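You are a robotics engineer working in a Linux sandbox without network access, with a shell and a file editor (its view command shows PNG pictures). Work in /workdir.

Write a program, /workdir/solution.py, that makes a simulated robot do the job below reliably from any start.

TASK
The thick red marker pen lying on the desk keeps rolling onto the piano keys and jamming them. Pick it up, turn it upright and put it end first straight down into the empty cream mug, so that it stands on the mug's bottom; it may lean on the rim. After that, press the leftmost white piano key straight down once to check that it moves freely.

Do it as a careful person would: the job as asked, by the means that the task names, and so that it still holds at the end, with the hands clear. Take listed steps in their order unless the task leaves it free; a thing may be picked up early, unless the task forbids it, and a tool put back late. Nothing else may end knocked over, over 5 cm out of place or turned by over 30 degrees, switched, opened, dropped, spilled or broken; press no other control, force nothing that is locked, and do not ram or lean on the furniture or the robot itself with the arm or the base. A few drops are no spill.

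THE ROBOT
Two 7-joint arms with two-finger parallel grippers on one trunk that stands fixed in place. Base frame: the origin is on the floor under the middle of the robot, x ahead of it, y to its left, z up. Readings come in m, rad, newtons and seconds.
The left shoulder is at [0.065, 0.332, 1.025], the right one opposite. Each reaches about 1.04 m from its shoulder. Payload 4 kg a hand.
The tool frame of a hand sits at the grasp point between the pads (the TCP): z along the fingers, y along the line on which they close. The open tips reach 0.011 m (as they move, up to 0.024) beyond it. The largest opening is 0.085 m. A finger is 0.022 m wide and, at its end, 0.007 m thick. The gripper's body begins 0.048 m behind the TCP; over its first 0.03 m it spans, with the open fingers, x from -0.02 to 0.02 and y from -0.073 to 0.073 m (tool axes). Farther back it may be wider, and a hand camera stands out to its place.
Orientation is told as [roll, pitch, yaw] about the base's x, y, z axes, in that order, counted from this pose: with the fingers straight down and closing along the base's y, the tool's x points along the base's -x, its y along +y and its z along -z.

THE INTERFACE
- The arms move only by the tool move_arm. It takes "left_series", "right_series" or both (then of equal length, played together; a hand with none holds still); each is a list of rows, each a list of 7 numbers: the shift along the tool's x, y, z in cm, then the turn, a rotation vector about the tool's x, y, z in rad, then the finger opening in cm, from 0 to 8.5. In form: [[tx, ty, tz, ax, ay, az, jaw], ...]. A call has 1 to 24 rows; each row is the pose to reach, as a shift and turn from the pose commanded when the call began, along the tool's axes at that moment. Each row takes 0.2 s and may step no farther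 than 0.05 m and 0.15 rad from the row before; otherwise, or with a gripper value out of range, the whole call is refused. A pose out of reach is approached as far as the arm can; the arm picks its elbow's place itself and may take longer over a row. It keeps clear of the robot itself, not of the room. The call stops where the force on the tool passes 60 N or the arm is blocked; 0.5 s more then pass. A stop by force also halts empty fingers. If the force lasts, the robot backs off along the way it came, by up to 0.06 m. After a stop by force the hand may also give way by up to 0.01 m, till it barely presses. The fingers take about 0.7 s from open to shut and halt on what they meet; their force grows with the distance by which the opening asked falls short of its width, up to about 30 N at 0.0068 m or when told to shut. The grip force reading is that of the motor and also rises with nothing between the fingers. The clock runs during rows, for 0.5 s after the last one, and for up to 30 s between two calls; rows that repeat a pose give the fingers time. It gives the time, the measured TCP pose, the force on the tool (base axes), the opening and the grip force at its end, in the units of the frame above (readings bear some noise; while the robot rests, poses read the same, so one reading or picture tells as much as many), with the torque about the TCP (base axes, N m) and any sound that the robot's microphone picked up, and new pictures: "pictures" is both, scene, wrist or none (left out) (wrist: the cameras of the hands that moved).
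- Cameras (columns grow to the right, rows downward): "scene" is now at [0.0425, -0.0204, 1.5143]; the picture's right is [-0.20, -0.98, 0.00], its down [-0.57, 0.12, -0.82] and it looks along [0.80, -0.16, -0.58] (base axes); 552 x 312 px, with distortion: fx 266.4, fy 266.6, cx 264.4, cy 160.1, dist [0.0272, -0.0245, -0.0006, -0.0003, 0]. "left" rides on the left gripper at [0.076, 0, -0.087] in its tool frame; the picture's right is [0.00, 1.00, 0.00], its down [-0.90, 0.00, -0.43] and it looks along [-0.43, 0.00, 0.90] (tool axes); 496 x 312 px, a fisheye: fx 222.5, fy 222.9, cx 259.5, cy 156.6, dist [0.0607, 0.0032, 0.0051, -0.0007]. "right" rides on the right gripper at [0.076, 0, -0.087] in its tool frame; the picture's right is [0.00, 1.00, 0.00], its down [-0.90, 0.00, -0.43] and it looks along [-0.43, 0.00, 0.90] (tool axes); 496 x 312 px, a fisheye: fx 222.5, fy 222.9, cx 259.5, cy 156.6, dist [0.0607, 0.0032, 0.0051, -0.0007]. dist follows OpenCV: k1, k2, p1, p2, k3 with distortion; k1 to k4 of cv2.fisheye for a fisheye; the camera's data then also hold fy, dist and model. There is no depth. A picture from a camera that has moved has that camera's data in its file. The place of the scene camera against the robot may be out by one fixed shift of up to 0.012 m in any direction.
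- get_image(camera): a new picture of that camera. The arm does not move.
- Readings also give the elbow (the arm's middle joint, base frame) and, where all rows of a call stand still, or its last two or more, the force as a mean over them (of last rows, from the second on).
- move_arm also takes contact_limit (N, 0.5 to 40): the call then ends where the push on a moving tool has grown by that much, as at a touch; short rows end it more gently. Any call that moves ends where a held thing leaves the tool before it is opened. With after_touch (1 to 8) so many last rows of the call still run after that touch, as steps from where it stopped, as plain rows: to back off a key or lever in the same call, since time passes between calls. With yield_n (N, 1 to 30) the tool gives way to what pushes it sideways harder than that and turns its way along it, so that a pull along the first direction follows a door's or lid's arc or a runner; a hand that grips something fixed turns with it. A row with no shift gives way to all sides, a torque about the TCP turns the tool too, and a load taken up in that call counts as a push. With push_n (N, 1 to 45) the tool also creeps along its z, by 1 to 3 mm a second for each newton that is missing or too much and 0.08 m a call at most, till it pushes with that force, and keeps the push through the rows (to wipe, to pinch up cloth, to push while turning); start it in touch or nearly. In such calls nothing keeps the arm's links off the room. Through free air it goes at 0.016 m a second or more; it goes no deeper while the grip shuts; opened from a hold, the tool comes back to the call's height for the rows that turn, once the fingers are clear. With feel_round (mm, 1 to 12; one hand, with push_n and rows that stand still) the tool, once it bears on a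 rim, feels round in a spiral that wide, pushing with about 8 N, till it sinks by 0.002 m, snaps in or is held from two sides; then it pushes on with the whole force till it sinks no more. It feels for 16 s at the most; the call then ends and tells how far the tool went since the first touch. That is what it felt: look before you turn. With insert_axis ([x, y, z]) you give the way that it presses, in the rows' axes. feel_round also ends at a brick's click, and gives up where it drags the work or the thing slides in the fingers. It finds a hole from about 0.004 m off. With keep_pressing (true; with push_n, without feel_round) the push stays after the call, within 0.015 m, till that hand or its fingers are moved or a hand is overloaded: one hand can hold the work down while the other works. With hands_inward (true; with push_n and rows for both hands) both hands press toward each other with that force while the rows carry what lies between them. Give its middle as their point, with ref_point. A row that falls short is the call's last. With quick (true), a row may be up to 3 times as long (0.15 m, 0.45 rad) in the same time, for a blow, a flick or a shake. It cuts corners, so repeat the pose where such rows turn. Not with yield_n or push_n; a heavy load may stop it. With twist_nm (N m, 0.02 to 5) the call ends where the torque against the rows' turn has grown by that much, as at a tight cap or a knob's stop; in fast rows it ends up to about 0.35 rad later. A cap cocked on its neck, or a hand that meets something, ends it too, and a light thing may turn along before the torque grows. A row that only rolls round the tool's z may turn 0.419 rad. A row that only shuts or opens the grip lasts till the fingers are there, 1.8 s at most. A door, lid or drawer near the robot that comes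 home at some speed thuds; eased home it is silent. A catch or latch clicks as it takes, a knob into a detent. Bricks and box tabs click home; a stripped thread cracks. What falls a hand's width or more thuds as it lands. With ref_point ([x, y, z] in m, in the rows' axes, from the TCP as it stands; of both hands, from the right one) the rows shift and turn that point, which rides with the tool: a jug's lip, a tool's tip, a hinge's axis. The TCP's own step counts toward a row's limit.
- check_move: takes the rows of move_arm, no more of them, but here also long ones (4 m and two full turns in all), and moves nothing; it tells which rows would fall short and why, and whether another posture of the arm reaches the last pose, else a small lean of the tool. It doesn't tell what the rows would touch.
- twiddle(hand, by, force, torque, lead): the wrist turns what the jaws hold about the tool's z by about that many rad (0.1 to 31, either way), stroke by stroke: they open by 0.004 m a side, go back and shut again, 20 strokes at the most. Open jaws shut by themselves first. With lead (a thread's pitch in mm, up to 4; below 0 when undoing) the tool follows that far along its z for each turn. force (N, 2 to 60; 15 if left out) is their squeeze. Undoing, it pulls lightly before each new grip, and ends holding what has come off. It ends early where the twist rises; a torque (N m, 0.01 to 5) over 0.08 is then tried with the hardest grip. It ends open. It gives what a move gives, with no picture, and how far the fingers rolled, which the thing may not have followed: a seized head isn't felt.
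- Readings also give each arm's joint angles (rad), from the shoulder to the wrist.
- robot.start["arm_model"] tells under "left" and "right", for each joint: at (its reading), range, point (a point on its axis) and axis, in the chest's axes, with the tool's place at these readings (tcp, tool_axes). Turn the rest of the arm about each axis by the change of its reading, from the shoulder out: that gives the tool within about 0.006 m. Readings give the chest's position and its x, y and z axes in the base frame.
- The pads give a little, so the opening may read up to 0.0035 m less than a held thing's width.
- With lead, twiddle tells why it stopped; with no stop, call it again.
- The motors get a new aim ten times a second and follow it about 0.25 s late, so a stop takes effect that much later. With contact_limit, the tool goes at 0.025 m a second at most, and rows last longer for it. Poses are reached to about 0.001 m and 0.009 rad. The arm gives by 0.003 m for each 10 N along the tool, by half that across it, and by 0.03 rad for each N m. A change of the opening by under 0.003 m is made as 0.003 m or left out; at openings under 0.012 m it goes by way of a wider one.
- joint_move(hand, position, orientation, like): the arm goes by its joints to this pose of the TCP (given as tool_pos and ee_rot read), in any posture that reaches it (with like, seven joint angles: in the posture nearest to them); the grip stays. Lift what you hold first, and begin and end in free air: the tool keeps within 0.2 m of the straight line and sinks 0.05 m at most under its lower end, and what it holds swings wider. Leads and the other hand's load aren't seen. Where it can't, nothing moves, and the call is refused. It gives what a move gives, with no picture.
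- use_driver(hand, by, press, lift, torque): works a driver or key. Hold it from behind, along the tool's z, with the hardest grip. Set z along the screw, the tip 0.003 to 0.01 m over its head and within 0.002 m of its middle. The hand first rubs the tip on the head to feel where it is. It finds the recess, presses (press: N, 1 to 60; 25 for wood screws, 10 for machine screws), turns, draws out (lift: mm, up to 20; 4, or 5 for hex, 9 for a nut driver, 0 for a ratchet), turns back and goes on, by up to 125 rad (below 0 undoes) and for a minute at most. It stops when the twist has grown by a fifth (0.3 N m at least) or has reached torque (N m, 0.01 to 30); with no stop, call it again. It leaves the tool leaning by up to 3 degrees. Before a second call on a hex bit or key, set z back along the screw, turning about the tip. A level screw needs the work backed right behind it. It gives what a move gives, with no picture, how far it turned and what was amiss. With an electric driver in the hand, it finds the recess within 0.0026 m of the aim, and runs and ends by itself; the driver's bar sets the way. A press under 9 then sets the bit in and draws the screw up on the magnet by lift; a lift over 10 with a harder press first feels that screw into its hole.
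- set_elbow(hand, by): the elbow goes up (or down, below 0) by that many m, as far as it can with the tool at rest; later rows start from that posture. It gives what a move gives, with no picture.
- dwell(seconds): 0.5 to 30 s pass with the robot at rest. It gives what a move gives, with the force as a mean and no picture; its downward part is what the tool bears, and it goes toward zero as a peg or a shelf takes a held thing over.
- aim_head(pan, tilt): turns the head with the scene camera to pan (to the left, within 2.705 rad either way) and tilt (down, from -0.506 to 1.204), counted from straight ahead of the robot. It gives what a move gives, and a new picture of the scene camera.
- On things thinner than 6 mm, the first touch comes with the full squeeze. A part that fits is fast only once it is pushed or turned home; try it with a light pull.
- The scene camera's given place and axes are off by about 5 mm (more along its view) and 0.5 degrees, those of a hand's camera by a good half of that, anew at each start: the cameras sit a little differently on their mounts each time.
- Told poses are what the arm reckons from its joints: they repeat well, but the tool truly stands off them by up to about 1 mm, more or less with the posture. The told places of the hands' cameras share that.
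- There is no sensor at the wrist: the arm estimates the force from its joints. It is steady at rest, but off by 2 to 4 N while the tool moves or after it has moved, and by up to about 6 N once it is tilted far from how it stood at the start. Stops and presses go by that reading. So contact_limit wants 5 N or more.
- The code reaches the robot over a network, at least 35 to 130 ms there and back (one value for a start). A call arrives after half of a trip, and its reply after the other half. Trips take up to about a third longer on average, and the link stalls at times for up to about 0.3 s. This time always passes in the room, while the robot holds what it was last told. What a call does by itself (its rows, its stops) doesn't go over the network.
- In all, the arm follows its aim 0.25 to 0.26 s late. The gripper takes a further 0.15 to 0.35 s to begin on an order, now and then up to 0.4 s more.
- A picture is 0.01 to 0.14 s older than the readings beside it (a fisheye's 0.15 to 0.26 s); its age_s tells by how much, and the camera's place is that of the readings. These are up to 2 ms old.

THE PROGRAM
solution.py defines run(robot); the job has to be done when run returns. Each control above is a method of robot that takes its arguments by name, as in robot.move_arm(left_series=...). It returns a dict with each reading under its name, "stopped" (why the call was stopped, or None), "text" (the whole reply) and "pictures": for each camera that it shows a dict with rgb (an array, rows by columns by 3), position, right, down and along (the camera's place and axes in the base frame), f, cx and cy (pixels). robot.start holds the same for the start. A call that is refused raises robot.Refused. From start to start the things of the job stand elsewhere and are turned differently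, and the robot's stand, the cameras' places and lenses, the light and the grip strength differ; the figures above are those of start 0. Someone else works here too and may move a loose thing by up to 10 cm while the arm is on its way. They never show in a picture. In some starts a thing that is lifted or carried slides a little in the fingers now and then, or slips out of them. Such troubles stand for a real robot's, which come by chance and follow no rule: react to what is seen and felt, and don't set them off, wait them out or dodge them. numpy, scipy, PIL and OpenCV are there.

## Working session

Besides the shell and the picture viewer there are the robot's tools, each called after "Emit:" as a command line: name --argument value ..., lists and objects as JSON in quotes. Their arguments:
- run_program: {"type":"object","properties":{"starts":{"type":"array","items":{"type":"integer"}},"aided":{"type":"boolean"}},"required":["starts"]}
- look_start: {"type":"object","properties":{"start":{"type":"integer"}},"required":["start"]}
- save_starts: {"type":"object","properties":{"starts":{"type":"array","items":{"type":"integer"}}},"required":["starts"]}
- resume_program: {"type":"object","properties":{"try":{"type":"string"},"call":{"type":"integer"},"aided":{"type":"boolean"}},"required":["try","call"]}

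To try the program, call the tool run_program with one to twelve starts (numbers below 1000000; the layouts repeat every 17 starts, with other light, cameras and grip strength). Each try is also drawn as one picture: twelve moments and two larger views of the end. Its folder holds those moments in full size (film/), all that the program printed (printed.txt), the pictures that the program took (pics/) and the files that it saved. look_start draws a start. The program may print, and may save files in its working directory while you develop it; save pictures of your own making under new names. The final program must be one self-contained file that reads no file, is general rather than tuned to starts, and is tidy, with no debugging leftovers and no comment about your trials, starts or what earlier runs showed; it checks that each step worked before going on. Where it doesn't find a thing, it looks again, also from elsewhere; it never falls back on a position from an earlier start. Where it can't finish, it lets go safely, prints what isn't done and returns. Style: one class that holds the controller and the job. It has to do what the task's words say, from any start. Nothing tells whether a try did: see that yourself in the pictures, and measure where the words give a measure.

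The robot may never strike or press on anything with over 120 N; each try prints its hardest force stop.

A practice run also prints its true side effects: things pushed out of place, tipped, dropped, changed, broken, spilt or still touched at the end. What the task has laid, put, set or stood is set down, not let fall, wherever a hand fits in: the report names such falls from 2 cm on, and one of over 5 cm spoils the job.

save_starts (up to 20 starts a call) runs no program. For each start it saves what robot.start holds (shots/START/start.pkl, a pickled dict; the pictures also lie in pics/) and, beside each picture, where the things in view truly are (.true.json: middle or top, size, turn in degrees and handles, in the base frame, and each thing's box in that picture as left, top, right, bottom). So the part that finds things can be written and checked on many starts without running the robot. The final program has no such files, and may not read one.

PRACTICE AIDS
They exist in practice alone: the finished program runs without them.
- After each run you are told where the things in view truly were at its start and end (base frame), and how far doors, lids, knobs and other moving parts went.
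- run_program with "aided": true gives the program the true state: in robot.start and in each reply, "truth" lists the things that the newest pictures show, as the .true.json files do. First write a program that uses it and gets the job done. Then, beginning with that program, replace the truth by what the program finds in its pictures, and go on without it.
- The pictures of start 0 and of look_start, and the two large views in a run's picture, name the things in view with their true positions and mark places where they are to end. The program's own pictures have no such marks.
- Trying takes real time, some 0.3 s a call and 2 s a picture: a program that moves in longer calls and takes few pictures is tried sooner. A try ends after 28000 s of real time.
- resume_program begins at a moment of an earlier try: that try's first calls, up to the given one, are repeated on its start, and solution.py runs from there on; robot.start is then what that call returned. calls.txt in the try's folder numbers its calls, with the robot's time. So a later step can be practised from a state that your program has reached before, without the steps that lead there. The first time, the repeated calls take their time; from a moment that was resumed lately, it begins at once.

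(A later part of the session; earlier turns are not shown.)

```bash
cd /workdir; cat -n solution.py | sed -n 1,460p
```

```text
     1	"""Stand the red marker pen in the cream mug, then press the leftmost white piano key once.
     2	
     3	The left hand takes the pen near one end, turns it upright low over the desk and lowers it into
     4	the mug until it feels the bottom. The right hand's camera watches, then that hand presses the key.
     5	Things are found by fitting models of their shape and colour to the pictures. Lengths are in m.
     6	"""
     7	import itertools
     8	
     9	import cv2
    10	import numpy as np
    11	from scipy.ndimage import map_coordinates
    12	from scipy.optimize import least_squares
    13	from scipy.spatial.transform import Rotation
    14	
    15	UP = np.array([0.0, 0.0, 1.0])
    16	FLAT = np.array([1.0, 1.0, 0.0])
    17	FINGERS_DOWN = np.diag([-1.0, 1.0, -1.0])
    18	
    19	WRIST_TO_TCP, SHOULDER_TO_WRIST = 0.31, 0.712
    20	JOINT_MARGINS = np.array([[0.15, 0.15, 0.15, 0.35, 0.15, 0.1, 0.15],
    21	                          [0.15, 0.15, 0.15, 0.1, 0.15, 0.1, 0.15]])
    22	PAD_HALF_WIDTH, PAD_THICKNESS = 0.011, 0.007
    23	JAW_OPEN, JAW_AROUND_PEN = 0.085, 0.042
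    24	
    25	# Along the pen from its middle toward the cap: a red tail, a white barrel, the red cap.
    26	PEN_END, PEN_RADIUS = 0.0675, 0.0087
    27	BARREL_FROM, BARREL_TO = -0.0605, 0.0175
    28	GRASP_FROM_END = 0.03
    29	
    30	MUG_RADIUS, MUG_FOOT_RADIUS, MUG_HEIGHT, MUG_FLOOR = 0.04, 0.031, 0.096, 0.0065
    31	HANDLE_ARC = np.array([[0.06, 0.083], [0.07, 0.068], [0.071, 0.048], [0.059, 0.028]])
    32	CARRY_GAP = 0.025
    33	
    34	# From the front left corner of a keyboard that begins with a C.
    35	KEY_PITCH, KEY_FREE_LENGTH = 0.0235, 0.048
    36	KEY_AIM = 0.0107  # midway between the keyboard's cheek and the second key
    37	BLACK_KEYS = np.array([0.0208, 0.0488, 0.0908, 0.1168, 0.1438])
    38	
    39	# Each lookout: the left hand's place, the right hand's place and bearing, and the head's pan.
    40	LOOKOUTS = (((0.48, 0.33, 1.19), (0.46, -0.27, 1.26), 1.0, 0.1),
    41	            ((0.55, 0.20, 1.25), (0.52, -0.18, 1.28), 0.9, 0.35),
    42	            ((0.52, 0.30, 1.30), (0.46, -0.22, 1.32), 0.5, -0.1))
    43	DESK_HEIGHTS = np.arange(0.74, 1.07, 0.02)
    44	PEN_MATCH, HELD_MATCH, STANDING_MATCH, MUG_MATCH, KEYS_MATCH = 0.42, 0.28, 0.45, 0.48, 0.6
    45	TRIES = 12
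    46	
    47	
    48	def unit(v):
    49	    v = np.asarray(v, float)
    50	    return v / (np.linalg.norm(v, axis=-1, keepdims=True) + 1e-12)
    51	
    52	
    53	def norm(v):
    54	    return np.linalg.norm(v, axis=-1)
    55	
    56	
    57	def dot(a, b):
    58	    return (a * b).sum(-1, keepdims=True)
    59	
    60	
    61	def heading(yaw):
    62	    return np.stack([np.cos(yaw), np.sin(yaw), np.zeros_like(yaw)], -1)
    63	
    64	
    65	def turn(vector):
    66	    return Rotation.from_rotvec(vector).as_matrix()
    67	
    68	
    69	def rotvec(matrix):
    70	    return Rotation.from_matrix(matrix).as_rotvec()
    71	
    72	
    73	def tool_axes(z, x_hint):
    74	    z = unit(z)
    75	    x = unit(x_hint - z * (x_hint @ z))
    76	    return np.column_stack([x, np.cross(z, x), z])
    77	
    78	
    79	def tip_reach(opening):
    80	    """How far the fingertips, which swing on links, stand beyond the TCP."""
    81	    return np.sqrt(0.0575 ** 2 - (opening / 2 - 0.0055) ** 2) - 0.033
    82	
    83	
    84	def grid(*values):
    85	    return np.stack(np.meshgrid(*values, indexing="ij"), -1).reshape(-1, len(values))
    86	
    87	
    88	def climb(score, start, steps, halvings=4):
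    89	    """Pattern search for the top of a score that takes many parameter rows at once."""
    90	    moves = np.array(list(itertools.product((0, -1, 1), repeat=len(start)))) * steps
    91	    best = np.array(start, float)
    92	    for _ in range(60):
    93	        values = score(best + moves)
    94	        pick = int(values.argmax())
    95	        best = best + moves[pick]
    96	        if pick == 0:
    97	            moves, halvings = moves / 2, halvings - 1
    98	            if halvings < 0:
    99	                break
   100	    return best, float(values[pick])
   101	
   102	
   103	def prepare(picture):
   104	    """Add layers of redness and paleness; differences in them do not depend on the exposure."""
   105	    smooth = cv2.GaussianBlur(np.asarray(picture["rgb"], np.float32), (0, 0), 0.6)
   106	    r, g, b = np.moveaxis(np.log(smooth + 18), -1, 0)
   107	    return dict(picture, eye=np.array(picture["position"], float),
   108	                axes=np.array([picture["right"], picture["down"], picture["along"]], float),
   109	                red=np.minimum(r - 2 * g + b, r - b), pale=np.log(smooth[..., 1:] + 8).mean(-1))
   110	
   111	
   112	def project(view, points):
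   113	    x, y, z = np.moveaxis((points - view["eye"]) @ view["axes"].T, -1, 0)
   114	    k = view["dist"]
   115	    if view["model"] == "fisheye":
   116	        r = np.hypot(x, y) + 1e-9
   117	        angle = np.arctan2(r, z)
   118	        gain = angle * np.polyval([k[3], k[2], k[1], k[0], 1], angle ** 2) / r
   119	        u, v = x * gain, y * gain
   120	    else:
   121	        x, y = x / np.maximum(z, 1e-3), y / np.maximum(z, 1e-3)
   122	        r2 = np.minimum(x * x + y * y, 2.0)
   123	        gain = np.polyval([k[4], k[1], k[0], 1], r2)
   124	        u = x * gain + 2 * k[2] * x * y + k[3] * (r2 + 2 * x * x)
   125	        v = y * gain + 2 * k[3] * x * y + k[2] * (r2 + 2 * y * y)
   126	    return view["f"] * u + view["cx"], view["fy"] * v + view["cy"]
   127	
   128	
   129	def rays(view, pixels):
   130	    lens = np.array([[view["f"], 0, view["cx"]], [0, view["fy"], view["cy"]], [0, 0, 1.0]])
   131	    undistort = cv2.fisheye.undistortPoints if view["model"] == "fisheye" else cv2.undistortPoints
   132	    flat = undistort(np.asarray(pixels, float).reshape(-1, 1, 2), lens, np.array(view["dist"], float))
   133	    return unit(np.column_stack([flat.reshape(-1, 2), np.ones(len(flat))]) @ view["axes"])
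   134	
   135	
   136	def sample(view, layer, points):
   137	    u, v = project(view, points)
   138	    return map_coordinates(view[layer], [v, u], order=1, mode="nearest")
   139	
   140	
   141	def contrast(view, layer, inside, outside, full):
   142	    """By how much a layer is higher inside than outside, from -0.5 to nearly 1 at `full`."""
   143	    step = sample(view, layer, inside) - sample(view, layer, outside)
   144	    return np.maximum(np.tanh(step / full), -0.5)
   145	
   146	
   147	def slide_to_height(view, points, z):
   148	    """Move points along their lines of sight to a height."""
   149	    sight = points - view["eye"]
   150	    return view["eye"] + sight * ((z - view["eye"][2]) / sight[..., 2])[..., None]
   151	
   152	
   153	def crossing(eyes, points):
   154	    """Where the lines of sight to these points come closest; a near camera counts more."""
   155	    sight = unit(points - eyes)
   156	    across = (np.eye(3) - sight[:, None] * sight[..., None]) / norm(points - eyes)[:, None, None] ** 2
   157	    return np.linalg.solve(across.sum(0), np.einsum("nij,nj->i", across, eyes))
   158	
   159	
   160	def pen_match(view, middle, axis):
   161	    """How well pens with these middles and axes (toward the cap) explain the picture."""
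   162	    def stations(along, radius=PEN_RADIUS):
   163	        centre = middle[:, None] + axis[:, None] * np.asarray(along)[:, None]
   164	        sight = unit(view["eye"] - centre)
   165	        side = unit(np.cross(axis[:, None], sight))
   166	        blur = np.maximum(0.0015, 1.2 * norm(view["eye"] - centre)[..., None] / view["f"])
   167	        return centre, radius * np.cross(side, axis[:, None]), side, np.cross(sight, side), sight, blur
   168	
   169	    def flanks(layer, along, full):
   170	        centre, front, side, _, _, blur = stations(along)
   171	        inner = np.maximum(1 - blur / PEN_RADIUS, 0.2)
   172	        surface = centre + front * np.sqrt(1 - inner ** 2)
   173	        left, right = (contrast(view, layer, surface + way * side * inner * PEN_RADIUS,
   174	                                centre + way * side * (PEN_RADIUS + 1.3 * blur), full).mean(1)
   175	                       for way in (1, -1))
   176	        return (left + right + np.minimum(left, right)) / 3
   177	
   178	    def border(layer, along, way, full, is_end=False):
   179	        centre, front, _, ahead, sight, blur = stations([along])
   180	        if is_end:
   181	            front = -0.85 * front * np.sign(dot(sight, axis[:, None]) * along)
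   182	        step = way * blur * ahead
   183	        return contrast(view, layer, centre + front + step, centre + front - step, full)[:, 0]
   184	
   185	    cap = flanks("red", np.linspace(BARREL_TO + 0.004, PEN_END - 0.006, 7), 0.5)
   186	    barrel = flanks("pale", np.linspace(BARREL_FROM + 0.004, BARREL_TO - 0.004, 10), 0.8)
   187	    tail = flanks("red", [0.002 - PEN_END], 0.5)
   188	    borders = (border("red", BARREL_TO, 1, 0.6) + border("pale", BARREL_TO, -1, 0.9)
   189	               + border("pale", BARREL_FROM, 1, 0.9) + border("red", PEN_END, -1, 0.6, True)
   190	               + border("red", -PEN_END, 1, 0.6, True)) / 5
   191	    return (cap + barrel + np.minimum(cap, barrel) + 1.5 * borders + 0.4 * tail) / 4.9
   192	
   193	
   194	def mug_match(view, feet, sharp):
   195	    """How well the pale outline of mugs standing at these places explains the picture."""
   196	    toward = unit((view["eye"] - feet) * FLAT)[:, None]
   197	    side = np.cross(UP, toward)
   198	    angle = np.linspace(-1.3, 1.3, 9)[:, None]
   199	    near = toward * np.cos(angle) + side * np.sin(angle)
   200	    wall = np.linspace(0.015, MUG_HEIGHT - 0.005, 7)[:, None] * UP
   201	    parts = ((near * MUG_FOOT_RADIUS, near - UP),
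   202	             (-near * MUG_RADIUS + MUG_HEIGHT * UP, UP - near),
   203	             (side * MUG_RADIUS + wall, side), (wall - side * MUG_RADIUS, -side))
   204	    margin = np.maximum(0.003, 1.5 * norm(feet - view["eye"]) / view["f"])[:, None, None] if sharp else 0.009
   205	    edges = []
   206	    for offset, outward in parts:
   207	        edge = feet[:, None] + offset
   208	        sight = unit(view["eye"] - edge)
   209	        step = margin * unit(outward - sight * dot(outward, sight))
   210	        edges.append(contrast(view, "pale", edge - step, edge + step, 0.9).mean(1))
   211	    body = sample(view, "pale", feet[:, None] + toward * MUG_RADIUS + wall[:5])
   212	    return np.mean(edges, 0) - 0.5 * body.std(1)
   213	
   214	
   215	def key_points(corners, yaws, back, right):
   216	    """A mesh of points on the keys, `back` from their fronts and `right` of their left end."""
   217	    away = heading(yaws)[:, None]
   218	    mesh = grid(back, right)
   219	    return corners[:, None] + away * mesh[:, :1] + np.cross(away, UP) * mesh[:, 1:]
   220	
   221	
   222	def band_match(view, corners, yaws):
   223	    """How well a long white band with its front left corner here explains the picture."""
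   224	    def step(inside, outside):
   225	        return contrast(view, "pale", key_points(corners, yaws, *inside),
   226	                        key_points(corners, yaws, *outside), 0.9).mean(1)
   227	
   228	    length = np.linspace(0.012, 0.25, 11)
   229	    front = step(([0.004, 0.035], length), ([-0.015, -0.025], length))
   230	    end = step(([0.01, 0.035], [0.004, 0.012, 0.035]), ([0.01, 0.035], [-0.004, -0.012, -0.035]))
   231	    black = step(([0.035], BLACK_KEYS), ([0.065], BLACK_KEYS))
   232	    return (front + end + black + 2 * np.minimum(front, end)) / 5
   233	
   234	
   235	def keys_match(view, corners, yaws):
   236	    """How well the single keys, with their gaps and the black keys, explain a close picture."""
   237	    def step(inside, outside, full):
   238	        return contrast(view, "pale", key_points(corners, yaws, *inside),
   239	                        key_points(corners, yaws, *outside), full).mean(1)
   240	
   241	    back = np.linspace(0.006, 0.04, 4)
   242	    gaps = KEY_PITCH * np.arange(1, 8)
   243	    lines = sum(step((back, gaps + way), (back, gaps), 0.25) for way in (-0.004, 0.004)) / 2
   244	    end = step((back, [0.002]), (back, [-0.001]), 0.9)
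   245	    black = sum(step(([KEY_FREE_LENGTH - gap], BLACK_KEYS), ([KEY_FREE_LENGTH + gap], BLACK_KEYS), 1.2)
   246	                for gap in (0.0015, 0.005)) / 2
   247	    return (lines + end + black) / 3
   248	
   249	
   250	def fit_lying_pen(view, desk, around, within):
   251	    """The best match of a pen lying in this part of a desk of this height: (match, middle, axis)."""
   252	    _, _, stats, centroids = cv2.connectedComponentsWithStats((view["red"] > 0.3).astype(np.uint8))
   253	    areas = stats[1:, cv2.CC_STAT_AREA]
   254	    blobs = [i + 1 for i in np.argsort(-areas)[:10] if areas[i] >= 4]
   255	    level = desk + PEN_RADIUS
   256	
   257	    def score(rows):
   258	        return pen_match(view, np.insert(rows[:, :2], 2, level, 1), heading(rows[:, 2]))
   259	
   260	    seeds = []
   261	    for ray in rays(view, centroids[blobs]) if blobs else []:
   262	        red = slide_to_height(view, view["eye"] + ray, level)
   263	        if ray[2] < -0.15 and norm((red - around) * FLAT) < within + PEN_END:
   264	            yaw, back = grid(np.radians(np.arange(0, 360, 4.0)), [-0.064, 0.03, 0.037, 0.044, 0.051]).T
   265	            rows = np.column_stack([(red - heading(yaw) * back[:, None])[:, :2], yaw])
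   266	            values = score(rows)
   267	            seeds.append((values.max(), rows[values.argmax()]))
   268	    seeds.sort(key=lambda seed: -seed[0])
   269	    fits = [climb(score, row, [0.003, 0.003, 0.04]) for _, row in seeds[:3]]
   270	    row, match = max(fits, key=lambda fit: fit[1], default=(np.zeros(3), 0.0))
   271	    return match, np.append(row[:2], level), heading(row[2])
   272	
   273	
   274	def fit_mug(views, heights):
   275	    """The best match of a mug standing at one of these heights: (match, middle of its foot)."""
   276	    def score(feet, sharp):
   277	        return np.mean([mug_match(view, feet, sharp) for view in views], 0)
   278	
   279	    feet = grid(np.arange(0.4, 1.15, 0.012), np.arange(-0.3, 0.55, 0.012), heights)
   280	    values, fits = score(feet, False), []
   281	    for _ in range(3):
   282	        seed = feet[values.argmax()]
   283	        values[norm(feet - seed) < 0.06] = -1
   284	        fits.append(climb(lambda rows: score(rows, True), seed, [0.005, 0.005, 0.005 * (len(heights) > 1)]))
   285	    foot, match = max(fits, key=lambda fit: fit[1])
   286	    return match, foot
   287	
   288	
   289	def fit_handle(sightings):
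   290	    """The direction in which the mug's handle looks pale from every side."""
   291	    ways = heading(np.radians(np.arange(0, 360, 6.0)))
   292	    arcs = ways[:, None] * HANDLE_ARC[:, :1] + UP * HANDLE_ARC[:, 1:]
   293	    votes = np.zeros(len(ways))
   294	    for view, foot in sightings:
   295	        pale = sample(view, "pale", foot + arcs)
   296	        dark, body = np.percentile(pale, 15), sample(view, "pale", foot + UP * 0.05 + 0 * ways[:1])
   297	        votes += np.clip((pale - dark) / np.maximum(0.7 * (body - dark), 0.2), 0, 1).mean(1)
   298	    return ways[votes.argmax()]
   299	
   300	
   301	def fit_band(views, heights):
   302	    """The best match of the row of white keys at one of these heights: (match, corner, yaw)."""
   303	    def score(rows):
   304	        return np.mean([band_match(view, rows[:, :3], rows[:, 3]) for view in views], 0)
   305	
   306	    rows = grid(np.arange(0.25, 0.75, 0.012), np.arange(-0.4, 0.25, 0.008), heights, [-0.12, 0, 0.12])
   307	    row, match = climb(score, rows[score(rows).argmax()], [0.005, 0.004, 0.005 * (len(heights) > 1), 0.04])
   308	    return match, row[:3], row[3]
   309	
   310	
   311	def fit_keys(view, corner, yaw, height_range):
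   312	    """Refine the keys' corner in a close picture; their pitch tells the height."""
   313	    def corners(rows):
   314	        return slide_to_height(view, corner + np.insert(rows[:, :2], 2, 0, 1), corner[2] + rows[:, 3])
   315	
   316	    def score(rows):
   317	        return keys_match(view, corners(rows), yaw + rows[:, 2])
   318	
   319	    rows = grid(np.arange(-0.008, 0.0121, 0.004), np.arange(-0.005, 0.0051, 0.001), [-0.03, 0, 0.03],
   320	                np.arange(-height_range, height_range + 0.001, 0.003))
   321	    row, match = climb(score, rows[score(rows).argmax()], [0.002, 0.0006, 0.015, 0.002])
   322	    return match, corners(row[None])[0], yaw + row[2]
   323	
   324	
   325	def fit_held_pen(view, tcp, axes, end):
   326	    """The pen between the pads, seen from the side: (match, free end, way to it), in tool axes."""
   327	    def poses(rows):
   328	        slide, depth, pitch = rows.T
   329	        way = np.column_stack([-np.cos(pitch), 0 * pitch, np.sin(pitch)])
   330	        return UP * depth[:, None] + way * slide[:, None], way
   331	
   332	    def score(rows):
   333	        middle, way = poses(rows)
   334	        return pen_match(view, tcp + middle @ axes.T, end * way @ axes.T)
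   335	
   336	    rows = grid(np.arange(0.015, 0.07, 0.003), np.arange(0.008, 0.03, 0.003), np.arange(-0.3, 1.6, 0.03))
   337	    fits = [climb(score, rows[i], [0.002, 0.002, 0.02]) for i in np.argsort(-score(rows))[:4]]
   338	    row, match = max(fits, key=lambda fit: fit[1])
   339	    (middle,), (way,) = poses(row[None])
   340	    return match, middle + way * PEN_END, way
   341	
   342	
   343	def seam_offset(view, tcp, axes):
   344	    """How far sideways the camera shows the seam of the shut pads, which truly is at the TCP."""
   345	    offsets = np.arange(-0.005, 0.0051, 0.0001)
   346	    line = grid([PAD_HALF_WIDTH], offsets, np.linspace(-0.008, 0.018, 12)).reshape(len(offsets), -1, 3)
   347	    seam = tcp + line @ axes.T
   348	    match = np.minimum(*(contrast(view, "pale", seam + way * axes[:, 1], seam, 1.0).mean(1)
   349	                         for way in (-0.0025, 0.0025)))
   350	    return offsets[match.argmax()] if match.max() > 0.08 else 0.0
   351	
   352	
   353	def agreed(fits, least):
   354	    """Of (match, place, ...) fits from several views, those that show the same place."""
   355	    groups = [[other for other in fits if norm(other[1] - fit[1]) < 0.035] for fit in fits]
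   356	    best = max(groups, key=lambda group: sum(fit[0] for fit in group))
   357	    return best if sum(fit[0] for fit in best) > least else []
   358	
   359	
   360	def standing_match(views, mug):
   361	    """How well the views show a pen's red top, with its shaft going down through the mug's opening."""
   362	    spots = grid(np.arange(-0.03, 0.031, 0.003), np.arange(-0.03, 0.031, 0.003), [0])
   363	    spots = mug + spots[norm(spots) < 0.031]
   364	    opening = np.repeat(spots + UP * MUG_HEIGHT, len(spots[::3]), 0)
   365	    foot = np.tile(spots[::3] + UP * MUG_FLOOR, (len(spots), 1))
   366	    axis = unit(opening - foot)
   367	    shaft = foot[:, None] + axis[:, None] * np.linspace(0.075, 0.105, 5)[:, None]
   368	    matches = []
   369	    for view in views:
   370	        side = PEN_RADIUS * unit(np.cross(axis[:, None], view["eye"] - shaft))
   371	        flanks = [np.maximum(*(contrast(view, layer, shaft + 0.5 * way * side, shaft + 1.5 * way * side, full)
   372	                               for layer, full in (("red", 0.25), ("pale", 0.5)))).mean(1) for way in (1, -1)]
   373	        matches += flanks + [2 * sample(view, "red", foot + axis * 2 * PEN_END) - 0.2]
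   374	    return np.min(matches, 0).max()
   375	
   376	
   377	def hand_spheres(opening):
   378	    """The fingers, gripper body, camera and wrist as rows of x, y, z, radius in tool axes."""
   379	    tip, half = tip_reach(opening), opening / 2
   380	    quarter = np.array([[0.008, half + 0.004, tip - 0.004, 0.004], [0.006, half + 0.007, tip - 0.022, 0.008],
   381	                        [0.009, half + 0.024, tip - 0.051, 0.009], [0.009, 0.06, -0.075, 0.009],
   382	                        [0.009, half / 2 + 0.043, tip / 2 - 0.061, 0.009]])
   383	    camera = [[0.08, 0, -0.097, 0.032], [0.06, 0.03, -0.155, 0.025], [0.06, -0.03, -0.155, 0.025]]
   384	    wrist = grid([0], [0], np.arange(-0.095, -WRIST_TO_TCP, -0.04), [0.045])
   385	    return np.vstack([quarter * [x, y, 1, 1] for x in (1, -1) for y in (1, -1)] + [camera, wrist])
   386	
   387	
   388	def fingertip_drop(axes, opening):
   389	    """How far the lowest corner of the fingertips lies below the TCP."""
   390	    corners = grid([-PAD_HALF_WIDTH, PAD_HALF_WIDTH], np.array([-1, 1]) * (opening / 2 + PAD_THICKNESS),
   391	                   [tip_reach(opening)])
   392	    return -(corners @ axes[2]).min()
   393	
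   394	
   395	def grasp_pose(middle, free, tilt, roll):
   396	    """The pose that takes a lying pen at the end opposite `free`, as deep as the desk allows."""
   397	    axes = tool_axes(turn(free * roll) @ (free * np.sin(tilt) - UP * np.cos(tilt)), -free)
   398	    above = fingertip_drop(axes, 2 * PEN_RADIUS) - PEN_RADIUS + 0.001
   399	    return middle - free * (PEN_END - GRASP_FROM_END) + axes[:, 2] * above / axes[2, 2], axes
   400	
   401	
   402	def pitched_axes(level, pitch):
   403	    """Fingers along a level direction, but pitched down; the camera is on top."""
   404	    return tool_axes(level * np.cos(pitch) - UP * np.sin(pitch), UP)
   405	
   406	
   407	class PenInMug:
   408	    """The arms' controller and the job. A step that has not worked raises RuntimeError."""
   409	
   410	    def __init__(self, robot):
   411	        self.robot = robot
   412	        self.readings = dict(robot.start)
   413	        self.jaws = {"left": JAW_OPEN, "right": JAW_OPEN}
   414	        self.shoulders = {hand: self.chain(hand, self.joints(hand))[2][1] for hand in self.jaws}
   415	        self.desk = self.mug = self.handle = None
   416	        self.desk_felt = False
   417	        self.tried = []  # the places at which the hand has gone for the pen
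   418	        self.grasp = None  # the pose in which the pen was taken from the desk
   419	        self.pen_end = None  # the held pen's free end: 1 for the cap, -1 for the tail
   420	        self.pen_tip = self.pen_way = None  # that end's place and the way it points, in tool axes
   421	
   422	    # The arms
   423	
   424	    def call(self, control, **arguments):
   425	        try:
   426	            reply = getattr(self.robot, control)(**arguments)
   427	        except self.robot.Refused as refusal:
   428	            raise RuntimeError(f"{control} was refused: {refusal}") from None
   429	        self.readings.update(reply)
   430	        return reply
   431	
   432	    def pose(self, hand):
   433	        axes = Rotation.from_euler("xyz", self.readings[hand + "_ee_rot"]).as_matrix() @ FINGERS_DOWN
   434	        return np.array(self.readings[hand + "_tool_pos"]), axes
   435	
   436	    def joints(self, hand):
   437	        return np.array(self.readings[hand + "_joint angles"])
   438	
   439	    def chain(self, hand, joints):
   440	        """The TCP, the tool's axes and the joints' points and axes at these joint angles."""
   441	        arm = self.robot.start["arm_model"][hand]
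   442	        place, frame = np.array(self.robot.start["chest position"]), np.eye(3)
   443	        points, axes = [], []
   444	        turns = turn(unit(arm["axis"]) * (joints - arm["at"])[:, None])
   445	        for point, axis, turned in zip(np.array(arm["point"]), unit(arm["axis"]), turns):
   446	            points.append(place + frame @ point)
   447	            axes.append(frame @ axis)
   448	            place, frame = points[-1] - frame @ turned @ point, frame @ turned
   449	        return place + frame @ arm["tcp"], frame @ np.array(arm["tool_axes"]).T, np.array(points), np.array(axes)
   450	
   451	    def solve(self, hand, position, axes, seed=None):
   452	        """Joint angles for a pose, with the elbow up and away from the limits, or None."""
   453	        arm = self.robot.start["arm_model"][hand]
   454	        low, high = np.array(arm["range"]).T + JOINT_MARGINS * [[1], [-1]]
   455	        ease = np.array([0, 0, 0.02, 0, 0.004, 0, 0.002])
   456	
   457	        def errors(joints):
   458	            tcp, tool = self.chain(hand, joints)[:2]
   459	            return np.concatenate([10 * (tcp - position), 3 * rotvec(tool @ axes.T), ease * joints])
   460	
```

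```bash
cd /workdir; cat -n solution.py | sed -n 460,880p
```

```text
   460	
   461	        def slopes(joints):
   462	            tcp, _, points, hinges = self.chain(hand, joints)
   463	            return np.vstack([10 * np.cross(hinges, tcp - points).T, 3 * hinges.T, np.diag(ease)])
   464	
   465	        out = position - self.shoulders[hand]
   466	        bearing = np.arctan2(out[1], out[0]) * arm["axis"][0][2]
   467	        seeds = [[bearing, 0.5, 0, 1.3, 0, 0.8, roll] for roll in (0, -2.3, 2.3)] if seed is None else [seed]
   468	        fits = [least_squares(errors, np.clip(start, low + 1e-3, high - 1e-3), slopes, (low, high), max_nfev=40)
   469	                for start in seeds]
   470	        fits = [fit for fit in fits if norm(fit.fun[:6]) < 0.015 and abs(fit.x[2]) < 1.2]
   471	        return min(fits, key=lambda fit: fit.cost).x if fits else None
   472	
   473	    def outward(self, position):
   474	        """The level direction from the left shoulder to a place."""
   475	        return unit((position - self.shoulders["left"]) * FLAT)
   476	
   477	    def in_reach(self, position, axes, hand="left"):
   478	        """A pose, drawn level toward the shoulder if the arm is too short for it."""
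   479	        wrist = position - axes[:, 2] * WRIST_TO_TCP - self.shoulders[hand]
   480	        excess = norm(wrist * FLAT) - np.sqrt(max(SHOULDER_TO_WRIST ** 2 - wrist[2] ** 2, 0))
   481	        return position - unit(wrist * FLAT) * max(excess, 0), axes
   482	
   483	    def move(self, hand, *poses, step=0.025, touch=None):
   484	        """Go straight through poses. With `touch` (N), stop at a contact and tell if there was one."""
   485	        path = [self.pose(hand)]
   486	        for position, axes in poses:
   487	            start, frame = path[-1]
   488	            spin = rotvec(axes @ frame.T)
   489	            count = int(max(norm(position - start) / step, norm(spin) / 0.12)) + 1
   490	            path += [(start + (position - start) * share, turn(spin * share) @ frame)
   491	                     for share in np.arange(1, count + 1) / count]
   492	        options = {"contact_limit": touch} if touch else {}
   493	        for first in range(1, len(path), 24):
   494	            start, frame = self.pose(hand)
   495	            rows = [np.concatenate([100 * (position - start) @ frame, rotvec(frame.T @ axes),
   496	                                    [100 * self.jaws[hand]]]).tolist() for position, axes in path[first:first + 24]]
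   497	            stopped = self.call("move_arm", **{hand + "_series": rows}, **options)["stopped"]
   498	            self.check_grip()
   499	            if stopped and touch:
   500	                return True
   501	            if stopped:
   502	                raise RuntimeError(stopped)
   503	        if norm(self.pose(hand)[0] - path[-1][0]) > 0.012:
   504	            raise RuntimeError(f"the {hand} hand fell short of its pose")
   505	        return False
   506	
   507	    def straight_way(self, hand, position, axes, joints):
   508	        """Places on the line to a pose, and axes that turn as the joints would, so that none meets a limit."""
   509	        start, now = self.pose(hand)[0], self.joints(hand)
   510	        shares = np.linspace(0, 1, int(max(norm(position - start) / 0.008, np.abs(joints - now).sum() / 0.1)) + 2)
   511	        frames = [self.chain(hand, now + (joints - now) * share)[1] for share in shares[:-1]] + [axes]
   512	        return start + (position - start) * shares[:, None], frames
   513	
   514	    def swing(self, hand, position, axes, seed=None):
   515	        """Go to a pose through free air: by the joints, or straight where the robot refuses that."""
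   516	        if norm(self.pose(hand)[0] - position) < 0.005 and norm(rotvec(self.pose(hand)[1] @ axes.T)) < 0.03:
   517	            return
   518	        joints = self.solve(hand, position, axes, seed)
   519	        if joints is None:
   520	            raise RuntimeError(f"a pose is out of the {hand} hand's reach")
   521	        orientation = Rotation.from_matrix(axes @ FINGERS_DOWN).as_euler("xyz")
   522	        try:
   523	            stopped = self.call("joint_move", hand=hand, position=position.tolist(),
   524	                                orientation=orientation.tolist(), like=joints.tolist())["stopped"]
   525	        except RuntimeError:
   526	            way = zip(*self.straight_way(hand, position, axes, joints))
   527	            stopped = self.move(hand, *(self.in_reach(place, frame, hand) for place, frame in way))
   528	        if stopped:
   529	            raise RuntimeError(stopped)
   530	
   531	    def set_jaw(self, hand, opening):
   532	        self.jaws[hand] = opening
   533	        self.call("move_arm", **{hand + "_series": [[0, 0, 0, 0, 0, 0, 100 * opening]] * 2})
   534	
   535	    def holds_pen(self):
   536	        return self.jaws["left"] == 0 and self.readings["left_grip_width"] > PEN_RADIUS
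   537	
   538	    def check_grip(self):
   539	        if self.jaws["left"] == 0 and not self.holds_pen():
   540	            self.jaws["left"] = JAW_AROUND_PEN
   541	            raise RuntimeError("the pen has left the fingers")
   542	
   543	    # Seeing
   544	
   545	    def look(self, *cameras):
   546	        return [prepare(self.call("get_image", camera=camera)["pictures"][camera]) for camera in cameras]
   547	
   548	    def right_to_lookout(self, lookout=0):
   549	        _, place, bearing, _ = LOOKOUTS[lookout]
   550	        self.swing("right", np.array(place), pitched_axes(heading(bearing), 0.15))
   551	
   552	    def survey(self, lookout):
   553	        """Look at the desk from three sides, with both hands out of the way."""
   554	        place, _, _, pan = LOOKOUTS[lookout]
   555	        self.swing("left", np.array(place), pitched_axes(self.outward(place), 0.45))
   556	        self.right_to_lookout(lookout)
   557	        self.call("aim_head", pan=pan, tilt=0.7)
   558	        return self.look("left", "scene", "right")
   559	
   560	    def find_desk(self, views):
   561	        """Until the fingers have felt the desk, its height is that at which the views agree on the mug."""
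   562	        if not self.desk_felt:
   563	            height = fit_mug(views, DESK_HEIGHTS)[1][2]
   564	            fits = agreed([(*fit_mug([view], [height]), view["eye"]) for view in views], 2 * MUG_MATCH)
   565	            if not fits:
   566	                return False
   567	            _, feet, eyes = map(np.array, zip(*fits))
   568	            self.desk = crossing(eyes, feet + UP * MUG_HEIGHT / 2)[2] - MUG_HEIGHT / 2
   569	        return True
   570	
   571	    def find_mug(self, views):
   572	        """Update the mug's place and its handle's, and tell whether it was seen."""
   573	        fits = agreed([(*fit_mug([view], [self.desk]), view) for view in views], 1.25 * MUG_MATCH)
   574	        if fits:
   575	            weights = [(match / norm(foot - view["eye"])) ** 2 for match, foot, view in fits]
   576	            self.mug = np.average([foot for _, foot, _ in fits], 0, weights)
   577	            self.handle = fit_handle([(view, foot) for _, foot, view in fits])
   578	        return bool(fits)
   579	
   580	    def find_pen(self, views):
   581	        """The lying pen's middle and the way to its cap."""
   582	        fits = [fit_lying_pen(view, self.desk, self.shoulders["left"], 1.0) for view in views]
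   583	        fits = agreed(fits, 1.25 * PEN_MATCH)
   584	        if not fits:
   585	            raise RuntimeError("the pen is not seen")
   586	        return max(fits, key=lambda fit: fit[0])[1:]
   587	
   588	    def confirm_pen(self, middle, axis, desk):
   589	        """The pen as the left hand's camera shows it from close by, if it is still there."""
   590	        match, seen, way = fit_lying_pen(*self.look("left"), desk, middle, 0.05)
   591	        if match < PEN_MATCH or norm((seen - middle) * FLAT) > 0.03 or way @ axis < 0.97:
   592	            raise RuntimeError("the pen does not lie where it was seen")
   593	        return seen, way
   594	
   595	    def watch_pen_and_mug(self):
   596	        """Measure, from the side, where the mug is and how the pen sits in the fingers."""
   597	        for bearing in (1.0, 0.75, 1.25):
   598	            level = heading(bearing)
   599	            self.swing("right", *self.in_reach(self.mug + UP * 0.37 - level * 0.24, pitched_axes(level, 0.4), "right"))
   600	            side, scene = self.look("right", "scene")
   601	            self.check_grip()
   602	            match, tip, way = fit_held_pen(side, *self.pose("left"), self.pen_end)
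   603	            if self.find_mug([side, scene]) and match > HELD_MATCH:
   604	                self.pen_tip, self.pen_way = tip, way
   605	                return
   606	        raise RuntimeError("the held pen and the mug are not seen together")
   607	
   608	    def pen_stands_in_mug(self):
   609	        """Look down into the mug from two sides."""
   610	        views, outward = [], self.outward(self.mug)
   611	        for aside in (-0.045, 0.045):
   612	            place = self.mug + UP * 0.23 - outward * 0.045 + np.cross(UP, outward) * aside
   613	            self.swing("left", *self.in_reach(place, pitched_axes(self.outward(place), 0.55)))
   614	            views += self.look("left")
   615	        return standing_match(views, self.mug) > STANDING_MATCH
   616	
   617	    # Planning
   618	
   619	    def from_mug(self, position, axes, spheres):
   620	        """Each sphere's level distance from the mug with its handle, and its height over the desk."""
   621	        centres = position + spheres[:, :3] @ axes.T
   622	        posts = self.mug + self.handle * np.array([[0], [0.045], [0.062]])
   623	        aside = (norm((centres[:, None] - posts) * FLAT) - [MUG_RADIUS, 0.015, 0.015]).min(1)
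   624	        return aside - spheres[:, 3], centres[:, 2] - spheres[:, 3] - self.desk
   625	
   626	    def approach_room(self, position, axes):
   627	        """The least gap between the open hand and the mug on the way to a grasp."""
   628	        gaps = [self.from_mug(*self.in_reach(position - axes[:, 2] * back, axes), hand_spheres(JAW_AROUND_PEN))
   629	                for back in (0, 0.03, 0.06, 0.09)]
   630	        return min(np.maximum(aside, height - MUG_HEIGHT).min() for aside, height in gaps)
   631	
   632	    def hover(self, position, axes):
   633	        """The pose in free air from which the hand closes in on a grasp."""
   634	        return self.in_reach(position + (UP - axes[:, 2]) * 0.08, axes)
   635	
   636	    def plan_grasp(self, middle, axis):
   637	        """Choose the free end (1: the cap), the hand's tilt and roll, and the arm's posture.
   638	
   639	        The tilt becomes the hand's pitch at the mug, where it keeps the fingers off the rim.
   640	        The wrist should not lean out to the left, where the cameras see little.
   641	        """
   642	        leftward = np.cross(UP, self.outward(middle))
   643	        options = []
   644	        for tilt in np.radians([5, 10, 15, 20, 25, 30, 38]):
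   645	            if self.solve("left", self.mug + UP * 0.24, pitched_axes(self.outward(self.mug), tilt)) is None:
   646	                continue
   647	            for end, roll in itertools.product((1, -1), np.radians([0, -8, 8, -15, 15, -21, 21])):
   648	                position, axes = grasp_pose(middle, end * axis, tilt, roll)
   649	                room = self.approach_room(position, axes)
   650	                stretch = norm(position + UP * CARRY_GAP - axes[:, 2] * WRIST_TO_TCP - self.shoulders["left"])
   651	                cost = (2 * abs(tilt - 0.33) + 6 * abs(roll) + 150 * max(0.03 - room, 0)
   652	                        + 3 * max(-axes[:, 2] @ leftward, 0) + 20 * max(stretch - 0.66, 0)
   653	                        + 2 * sum(norm(position - place) < 0.02 for place in self.tried))
   654	                if room > 0.003 and stretch < SHOULDER_TO_WRIST:
   655	                    options.append((cost, end, tilt, roll))
   656	        for _, end, tilt, roll in sorted(options):
   657	            pose = grasp_pose(middle, end * axis, tilt, roll)
   658	            joints = self.solve("left", *pose)
   659	            if joints is not None and self.solve("left", *self.hover(*pose), joints) is not None:
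   660	                return end, tilt, roll, joints
   661	        raise RuntimeError("no grasp of the pen is in reach and clear of the mug")
   662	
   663	    def over_mug(self):
   664	        """The pose in which the held pen hangs upright just over the middle of the mug."""
   665	        for lean in (0, 0.05, 0.1):
   666	            axes = pitched_axes(self.outward(self.mug), np.arcsin(self.pen_way[2]) - lean)
   667	            position = self.mug + UP * (MUG_HEIGHT + CARRY_GAP) - axes @ self.pen_tip
   668	            if self.solve("left", position, axes) is not None:
   669	                return position, axes
   670	        raise RuntimeError("the pen sits so in the fingers that it cannot be held upright over the mug")
   671	
   672	    def carry(self, position, axes, seed=None):
   673	        """Bring the pen to a pose or just over it, low over the desk and over the mug where that is near.
   674	
   675	        Room is left at the mug for a pen that sags in the fingers.
   676	        """
   677	        joints = self.solve("left", position, axes, seed)
   678	        if joints is None:
   679	            raise RuntimeError("the pen cannot be brought there")
   680	        pen = self.pen_tip - self.pen_way * np.linspace(PEN_RADIUS, 2 * PEN_END - PEN_RADIUS, 8)[:, None]
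   681	        spheres = np.vstack([hand_spheres(2 * PEN_RADIUS), np.insert(pen, 3, PEN_RADIUS, 1)])
   682	        sagged = np.vstack([np.insert(pen @ turn([0, sag, 0]).T, 3, PEN_RADIUS, 1) for sag in (0.25, 0.5, 0.75)])
   683	        gap = max(CARRY_GAP, min(self.from_mug(*pose, spheres)[1].min()
   684	                                 for pose in (self.pose("left"), (position, axes))))
   685	        places, frames = self.straight_way("left", position, axes, joints)
   686	        for place, frame in zip(places, frames):
   687	            aside, height = self.from_mug(place, frame, np.vstack([spheres, sagged]))
   688	            place[2] += np.max(MUG_HEIGHT + CARRY_GAP - height, where=aside < CARRY_GAP,
   689	                               initial=gap - height[:len(spheres)].min())
   690	        rows_apart = np.abs(np.subtract.outer(range(len(places)), range(len(places))))
   691	        places[:, 2] = (places[:, 2] - 0.015 * rows_apart).max(1)
   692	        self.move("left", *map(self.in_reach, places, frames), step=0.02)
   693	
   694	    # The job
   695	
   696	    def pick(self, middle, axis):
   697	        """Close in on the pen, feel for the desk on both sides of it, and grip it."""
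   698	        end, tilt, roll, joints = self.plan_grasp(middle, axis)
   699	
   700	        def before_grasp(back):
   701	            position, axes = grasp_pose(middle, end * axis, tilt, roll)
   702	            if self.approach_room(position, axes) < 0:
   703	                raise RuntimeError("the mug is in the way of the grasp")
   704	            return self.in_reach(position - axes[:, 2] * back, axes)
   705	
   706	        position, axes = before_grasp(0)
   707	        self.tried.append(position)
   708	        self.swing("left", *self.hover(position, axes), joints)
   709	        self.jaws["left"] = JAW_AROUND_PEN
   710	        for back in (0.08, 0.04):
   711	            self.move("left", before_grasp(back))
   712	            middle, axis = self.confirm_pen(middle, axis, self.desk)
   713	        self.move("left", before_grasp(0.03))
   714	        if not self.move("left", before_grasp(-0.025), step=0.0013, touch=7):
   715	            raise RuntimeError("the fingers did not find the desk")
   716	        position, axes = self.pose("left")
   717	        felt = position[2] - fingertip_drop(axes, JAW_AROUND_PEN) + 0.0005
   718	        self.move("left", (position - axes[:, 2] * 0.035, axes))
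   719	        if abs(felt - self.desk) > 0.02:
   720	            raise RuntimeError("the fingers met something above the desk")
   721	        middle, axis = self.confirm_pen(middle, axis, felt)
   722	        self.desk, self.desk_felt = felt, True
   723	        self.move("left", before_grasp(0.025))
   724	        self.move("left", before_grasp(0), step=0.004, touch=9)
   725	        if norm(self.pose("left")[0] - before_grasp(0)[0]) > 0.005:
   726	            raise RuntimeError("the fingers met something on the way to the pen")
   727	        self.set_jaw("left", 0)
   728	        if not 1.4 * PEN_RADIUS < self.readings["left_grip_width"] < 2.8 * PEN_RADIUS:
   729	            self.set_jaw("left", JAW_AROUND_PEN)
   730	            raise RuntimeError("the fingers did not close on the pen")
   731	        position, axes = self.pose("left")
   732	        self.grasp = position, axes, self.joints("left")
   733	        self.pen_end, self.pen_way = end, np.array([-np.cos(tilt), 0, np.sin(tilt)])
   734	        self.pen_tip = (middle + end * axis * PEN_END - position) @ axes * [1, 0, 1]
   735	
   736	    def insert(self):
   737	        """Turn the pen upright, lower it into the mug until it bears on the bottom, and let go."""
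   738	        self.find_mug(self.look("scene", "right"))
   739	        for _ in range(6):
   740	            self.carry(*self.over_mug())
   741	            self.watch_pen_and_mug()
   742	            position, axes = self.pose("left")
   743	            if norm(self.tip_from_bottom() * FLAT) < 0.008 and axes[2] @ self.pen_way < -np.cos(0.14):
   744	                if self.lower():
   745	                    return self.let_go()
   746	                self.move("left", (position, axes), step=0.01)
   747	        raise RuntimeError("the pen does not go down into the mug")
   748	
   749	    def tip_from_bottom(self):
   750	        position, axes = self.pose("left")
   751	        return position + axes @ self.pen_tip - self.mug - UP * MUG_FLOOR
   752	
   753	    def lower(self):
   754	        """Lower the pen straight down, and tell whether its end has met the mug's bottom."""
   755	        position, axes = self.pose("left")
   756	        bottom = position - UP * self.tip_from_bottom()[2]
   757	        if self.move("left", (bottom + UP * 0.025, axes), step=0.004, touch=8):
   758	            return False
   759	        self.find_mug(self.look("right", "scene"))
   760	        if norm(self.tip_from_bottom() * FLAT) > MUG_RADIUS - 2 * PEN_RADIUS:
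   761	            return False
   762	        return self.move("left", (bottom - UP * 0.02, axes), step=0.0015, touch=7)
   763	
   764	    def let_go(self):
   765	        """Take the push off the pen, open the fingers and draw them away from it."""
   766	        position, axes = self.pose("left")
   767	        self.move("left", (position + UP * 0.001, axes))
   768	        self.set_jaw("left", JAW_AROUND_PEN + 0.008)
   769	        self.move("left", self.in_reach(position + UP * 0.055 - axes[:, 2] * 0.03, axes), step=0.01)
   770	
   771	    def clear_away(self):
   772	        """Lay a pen that is still held back where it was taken, and raise the hand over everything."""
   773	        self.right_to_lookout()
   774	        if self.holds_pen():
   775	            position, axes, joints = self.grasp
   776	            self.carry(position, axes, joints)
   777	            self.move("left", (position - UP * 0.005, axes), step=0.0015, touch=7)
   778	            self.let_go()
   779	        position, axes = self.pose("left")
   780	        if position[2] < self.desk + 0.2:
   781	            rise = np.linspace(position, position * FLAT + UP * (self.desk + 0.21), 5)[1:]
   782	            self.move("left", *(self.in_reach(place, axes) for place in rise))
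   783	        self.set_jaw("left", JAW_OPEN)
   784	
   785	    def stand_pen_in_mug(self):
   786	        """Look, pick and insert, from new lookouts if need be, until the pen is seen in the mug."""
   787	        for attempt in range(TRIES):
   788	            try:
   789	                if self.desk is not None:
   790	                    self.clear_away()
   791	                if self.grasp and self.pen_stands_in_mug():
   792	                    return True
   793	                views = self.survey(attempt // 2 % len(LOOKOUTS))
   794	                if not (self.find_desk(views) and self.find_mug(views)):
   795	                    raise RuntimeError("the mug is not seen")
   796	                self.pick(*self.find_pen(views))
   797	                self.insert()
   798	            except RuntimeError as setback:
   799	                print(f"Starting on the pen again: {setback}.")
   800	        return False
   801	
   802	    def aim_at_key(self, corner, yaw):
   803	        """Bring the shut fingertips down to just over the leftmost key, by ever closer looks."""
   804	        def over_key(height, right=KEY_AIM):
   805	            axes = turn(UP * yaw) @ FINGERS_DOWN
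   806	            return corner + axes @ [-0.019, -right, -height - tip_reach(0)], axes
   807	
   808	        self.set_jaw("right", 0)
   809	        self.swing("right", *over_key(0.2))
   810	        view, = self.look("right")
   811	        match, corner, yaw = fit_band([view], [corner[2]])
   812	        for height, right, height_range in ((0.2, KEY_AIM, 0.069), (0.1, 0.04, 0.012), (0.025, KEY_AIM, 0)):
   813	            if match >= KEYS_MATCH:
   814	                self.move("right", over_key(height, right), step=0.015)
   815	                view, = self.look("right")
   816	                match, corner, yaw = fit_keys(view, corner, yaw, height_range)
   817	        if match < KEYS_MATCH:
   818	            raise RuntimeError("the keys are not seen from close by")
   819	        aim = over_key(0.025, KEY_AIM + seam_offset(view, *self.pose("right")))
   820	        self.move("right", aim)
   821	        return aim
   822	
   823	    def press_key(self):
   824	        """Press the leftmost white key straight down, once, and tell whether it sounded."""
   825	        for lookout in range(len(LOOKOUTS)):
   826	            try:
   827	                match, corner, yaw = fit_band(self.survey(lookout)[:2], self.desk + np.arange(-0.12, 0.05, 0.02))
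   828	                if match < KEYS_MATCH:
   829	                    raise RuntimeError("the keys are not seen")
   830	                position, axes = self.aim_at_key(corner, yaw)
   831	                break
   832	            except RuntimeError as setback:
   833	                print(f"Looking for the key again: {setback}.")
   834	                self.raise_right_hand()
   835	        else:
   836	            return False
   837	        self.readings["heard"] = ""
   838	        for force in (6, 9):
   839	            if "click" not in str(self.readings["heard"]):
   840	                self.move("right", (position - UP * 0.06, axes), step=0.0018, touch=force)
   841	        return "click" in str(self.readings["heard"])
   842	
   843	    def raise_right_hand(self):
   844	        position, axes = self.pose("right")
   845	        if position[2] < self.desk + 0.2:
   846	            self.move("right", (position + UP * 0.03, axes), step=0.008)
   847	            self.move("right", (position * FLAT + UP * (self.desk + 0.21), axes))
   848	
   849	    def do(self):
   850	        left_to_do = ["the pen does not stand in the mug", "the leftmost key has not gone down"]
   851	        try:
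   852	            if self.stand_pen_in_mug():
   853	                left_to_do.pop(0)
   854	                if self.press_key():
   855	                    left_to_do.pop(0)
   856	        except RuntimeError as setback:
   857	            print(f"Stopping: {setback}.")
   858	        try:
   859	            if self.desk is not None:
   860	                self.raise_right_hand()
   861	                self.clear_away()
   862	        except RuntimeError as setback:
   863	            left_to_do.append(f"the hands are not clear, as {setback}")
   864	        print("Not done: " + "; ".join(left_to_do) if left_to_do else "Done: the pen is in the mug and the key moves.")
   865	
   866	
   867	def run(robot):
   868	    PenInMug(robot).do()
```

```bash
cd /workdir; ls runs/022_start1037/pics | grep png | head -40; cat dev/lib.py; ls dev
```

```text
000_left.png
000_right.png
000_scene.png
004_scene.png
005_left.png
006_scene.png
007_right.png
011_left.png
013_left.png
019_left.png
024_scene.png
025_right.png
031_right.png
032_scene.png
035_right.png
036_scene.png
041_right.png
042_scene.png
046_right.png
047_scene.png
050_right.png
051_scene.png
056_right.png
057_scene.png
061_right.png
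062_scene.png
065_right.png
066_scene.png
071_right.png
072_scene.png
086_left.png
088_left.png
090_scene.png
091_left.png
092_scene.png
093_right.png
097_left.png
099_left.png
105_left.png
109_scene.png
import json,pickle,numpy as np,cv2
class Cam:
    def __init__(s,p):
        s.rgb=p.get('rgb'); s.o=np.array(p['position'],float)
        s.R=np.array([p['right'],p['down'],p['along']],float)
        s.K=np.array([[p['f'],0,p['cx']],[0,p.get('fy',p['f']),p['cy']],[0,0,1.]])
        s.d=np.array(p['dist'],float); s.fish=p['model']=='fisheye'
    def px(s,P):
        P=np.asarray(P,float); q=(P-s.o)@s.R.T
        x,y,z=q[...,0],q[...,1],q[...,2]
        if s.fish:
            r=np.hypot(x,y)+1e-12; t=np.arctan2(r,z); k=s.d
            td=t*(1+k[0]*t**2+k[1]*t**4+k[2]*t**6+k[3]*t**8)
            u,v=x/r*td,y/r*td
        else:
            z=np.maximum(z,1e-3); x,y=x/z,y/z; r2=np.minimum(x*x+y*y,2); k=s.d
            g=1+k[0]*r2+k[1]*r2**2+k[4]*r2**3
            u=x*g+2*k[2]*x*y+k[3]*(r2+2*x*x); v=y*g+k[2]*(r2+2*y*y)+2*k[3]*x*y
        return np.stack([u*s.K[0,0]+s.K[0,2],v*s.K[1,1]+s.K[1,2]],-1)
    def ray(s,uv):
        a=np.asarray(uv,float).reshape(-1,1,2)
        n=(cv2.fisheye.undistortPoints(a,s.K,s.d) if s.fish else cv2.undistortPoints(a,s.K,s.d)).reshape(-1,2)
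        d=np.c_[n,np.ones(len(n))]@s.R; d/=np.linalg.norm(d,axis=1)[:,None]
        return d.reshape(np.shape(uv)[:-1]+(3,))
    def on(s,uv,z):
        d=s.ray(uv); return s.o+d*((z-s.o[2])/d[...,2])[...,None]
    def ortho(s,z,x0,x1,y0,y1,r):
        X,Y=np.meshgrid(np.arange(x1,x0,-r),np.arange(y1,y0,-r),indexing='ij')
        uv=s.px(np.stack([X,Y,X*0+z],-1)).astype(np.float32)
        return cv2.remap(s.rgb,uv[...,0],uv[...,1],cv2.INTER_CUBIC)
def tri(cs,uvs):
    A=np.zeros((3,3));b=np.zeros(3)
    for c,uv in zip(cs,uvs):
        d=c.ray(uv);M=np.eye(3)-np.outer(d,d);A+=M;b+=M@c.o
    return np.linalg.solve(A,b)
def start(s): return pickle.load(open(f'/workdir/shots/{s}/start.pkl','rb'))
def truth(s):
    th={}
    for c in ['scene','left','right']:
        for t in json.load(open(f'/workdir/shots/{s}/pics/000_{c}.true.json'))['things']: th[t['name']]=t
    return th
def load(path):
    p=json.load(open(path[:-4]+'.json')); p['rgb']=cv2.imread(path)[...,::-1].copy(); return p
def gam(im,g=.6): return (255*(im/255.)**g).astype(np.uint8)
def save(n,im,f=1): cv2.imwrite('/workdir/pics/'+n,cv2.resize(im,None,fx=f,fy=f,interpolation=cv2.INTER_CUBIC)[...,::-1])
__pycache__
aided.py
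brief.sh
ctl.py
data.py
e1.py
ed.py
final.py
k10.py
k11.py
k12.py
k13.py
lib.py
margins.py
mont.py
motion.py
t_desk.py
t_fp.py
t_held.py
t_ik.py
t_key.py
t_mc.py
t_mc2.py
t_mc3.py
t_misc.py
t_ov.py
t_plan.py
t_poses.py
t_reach.py
t_stand.py
t_vis.py
v.py
wrap.py
```

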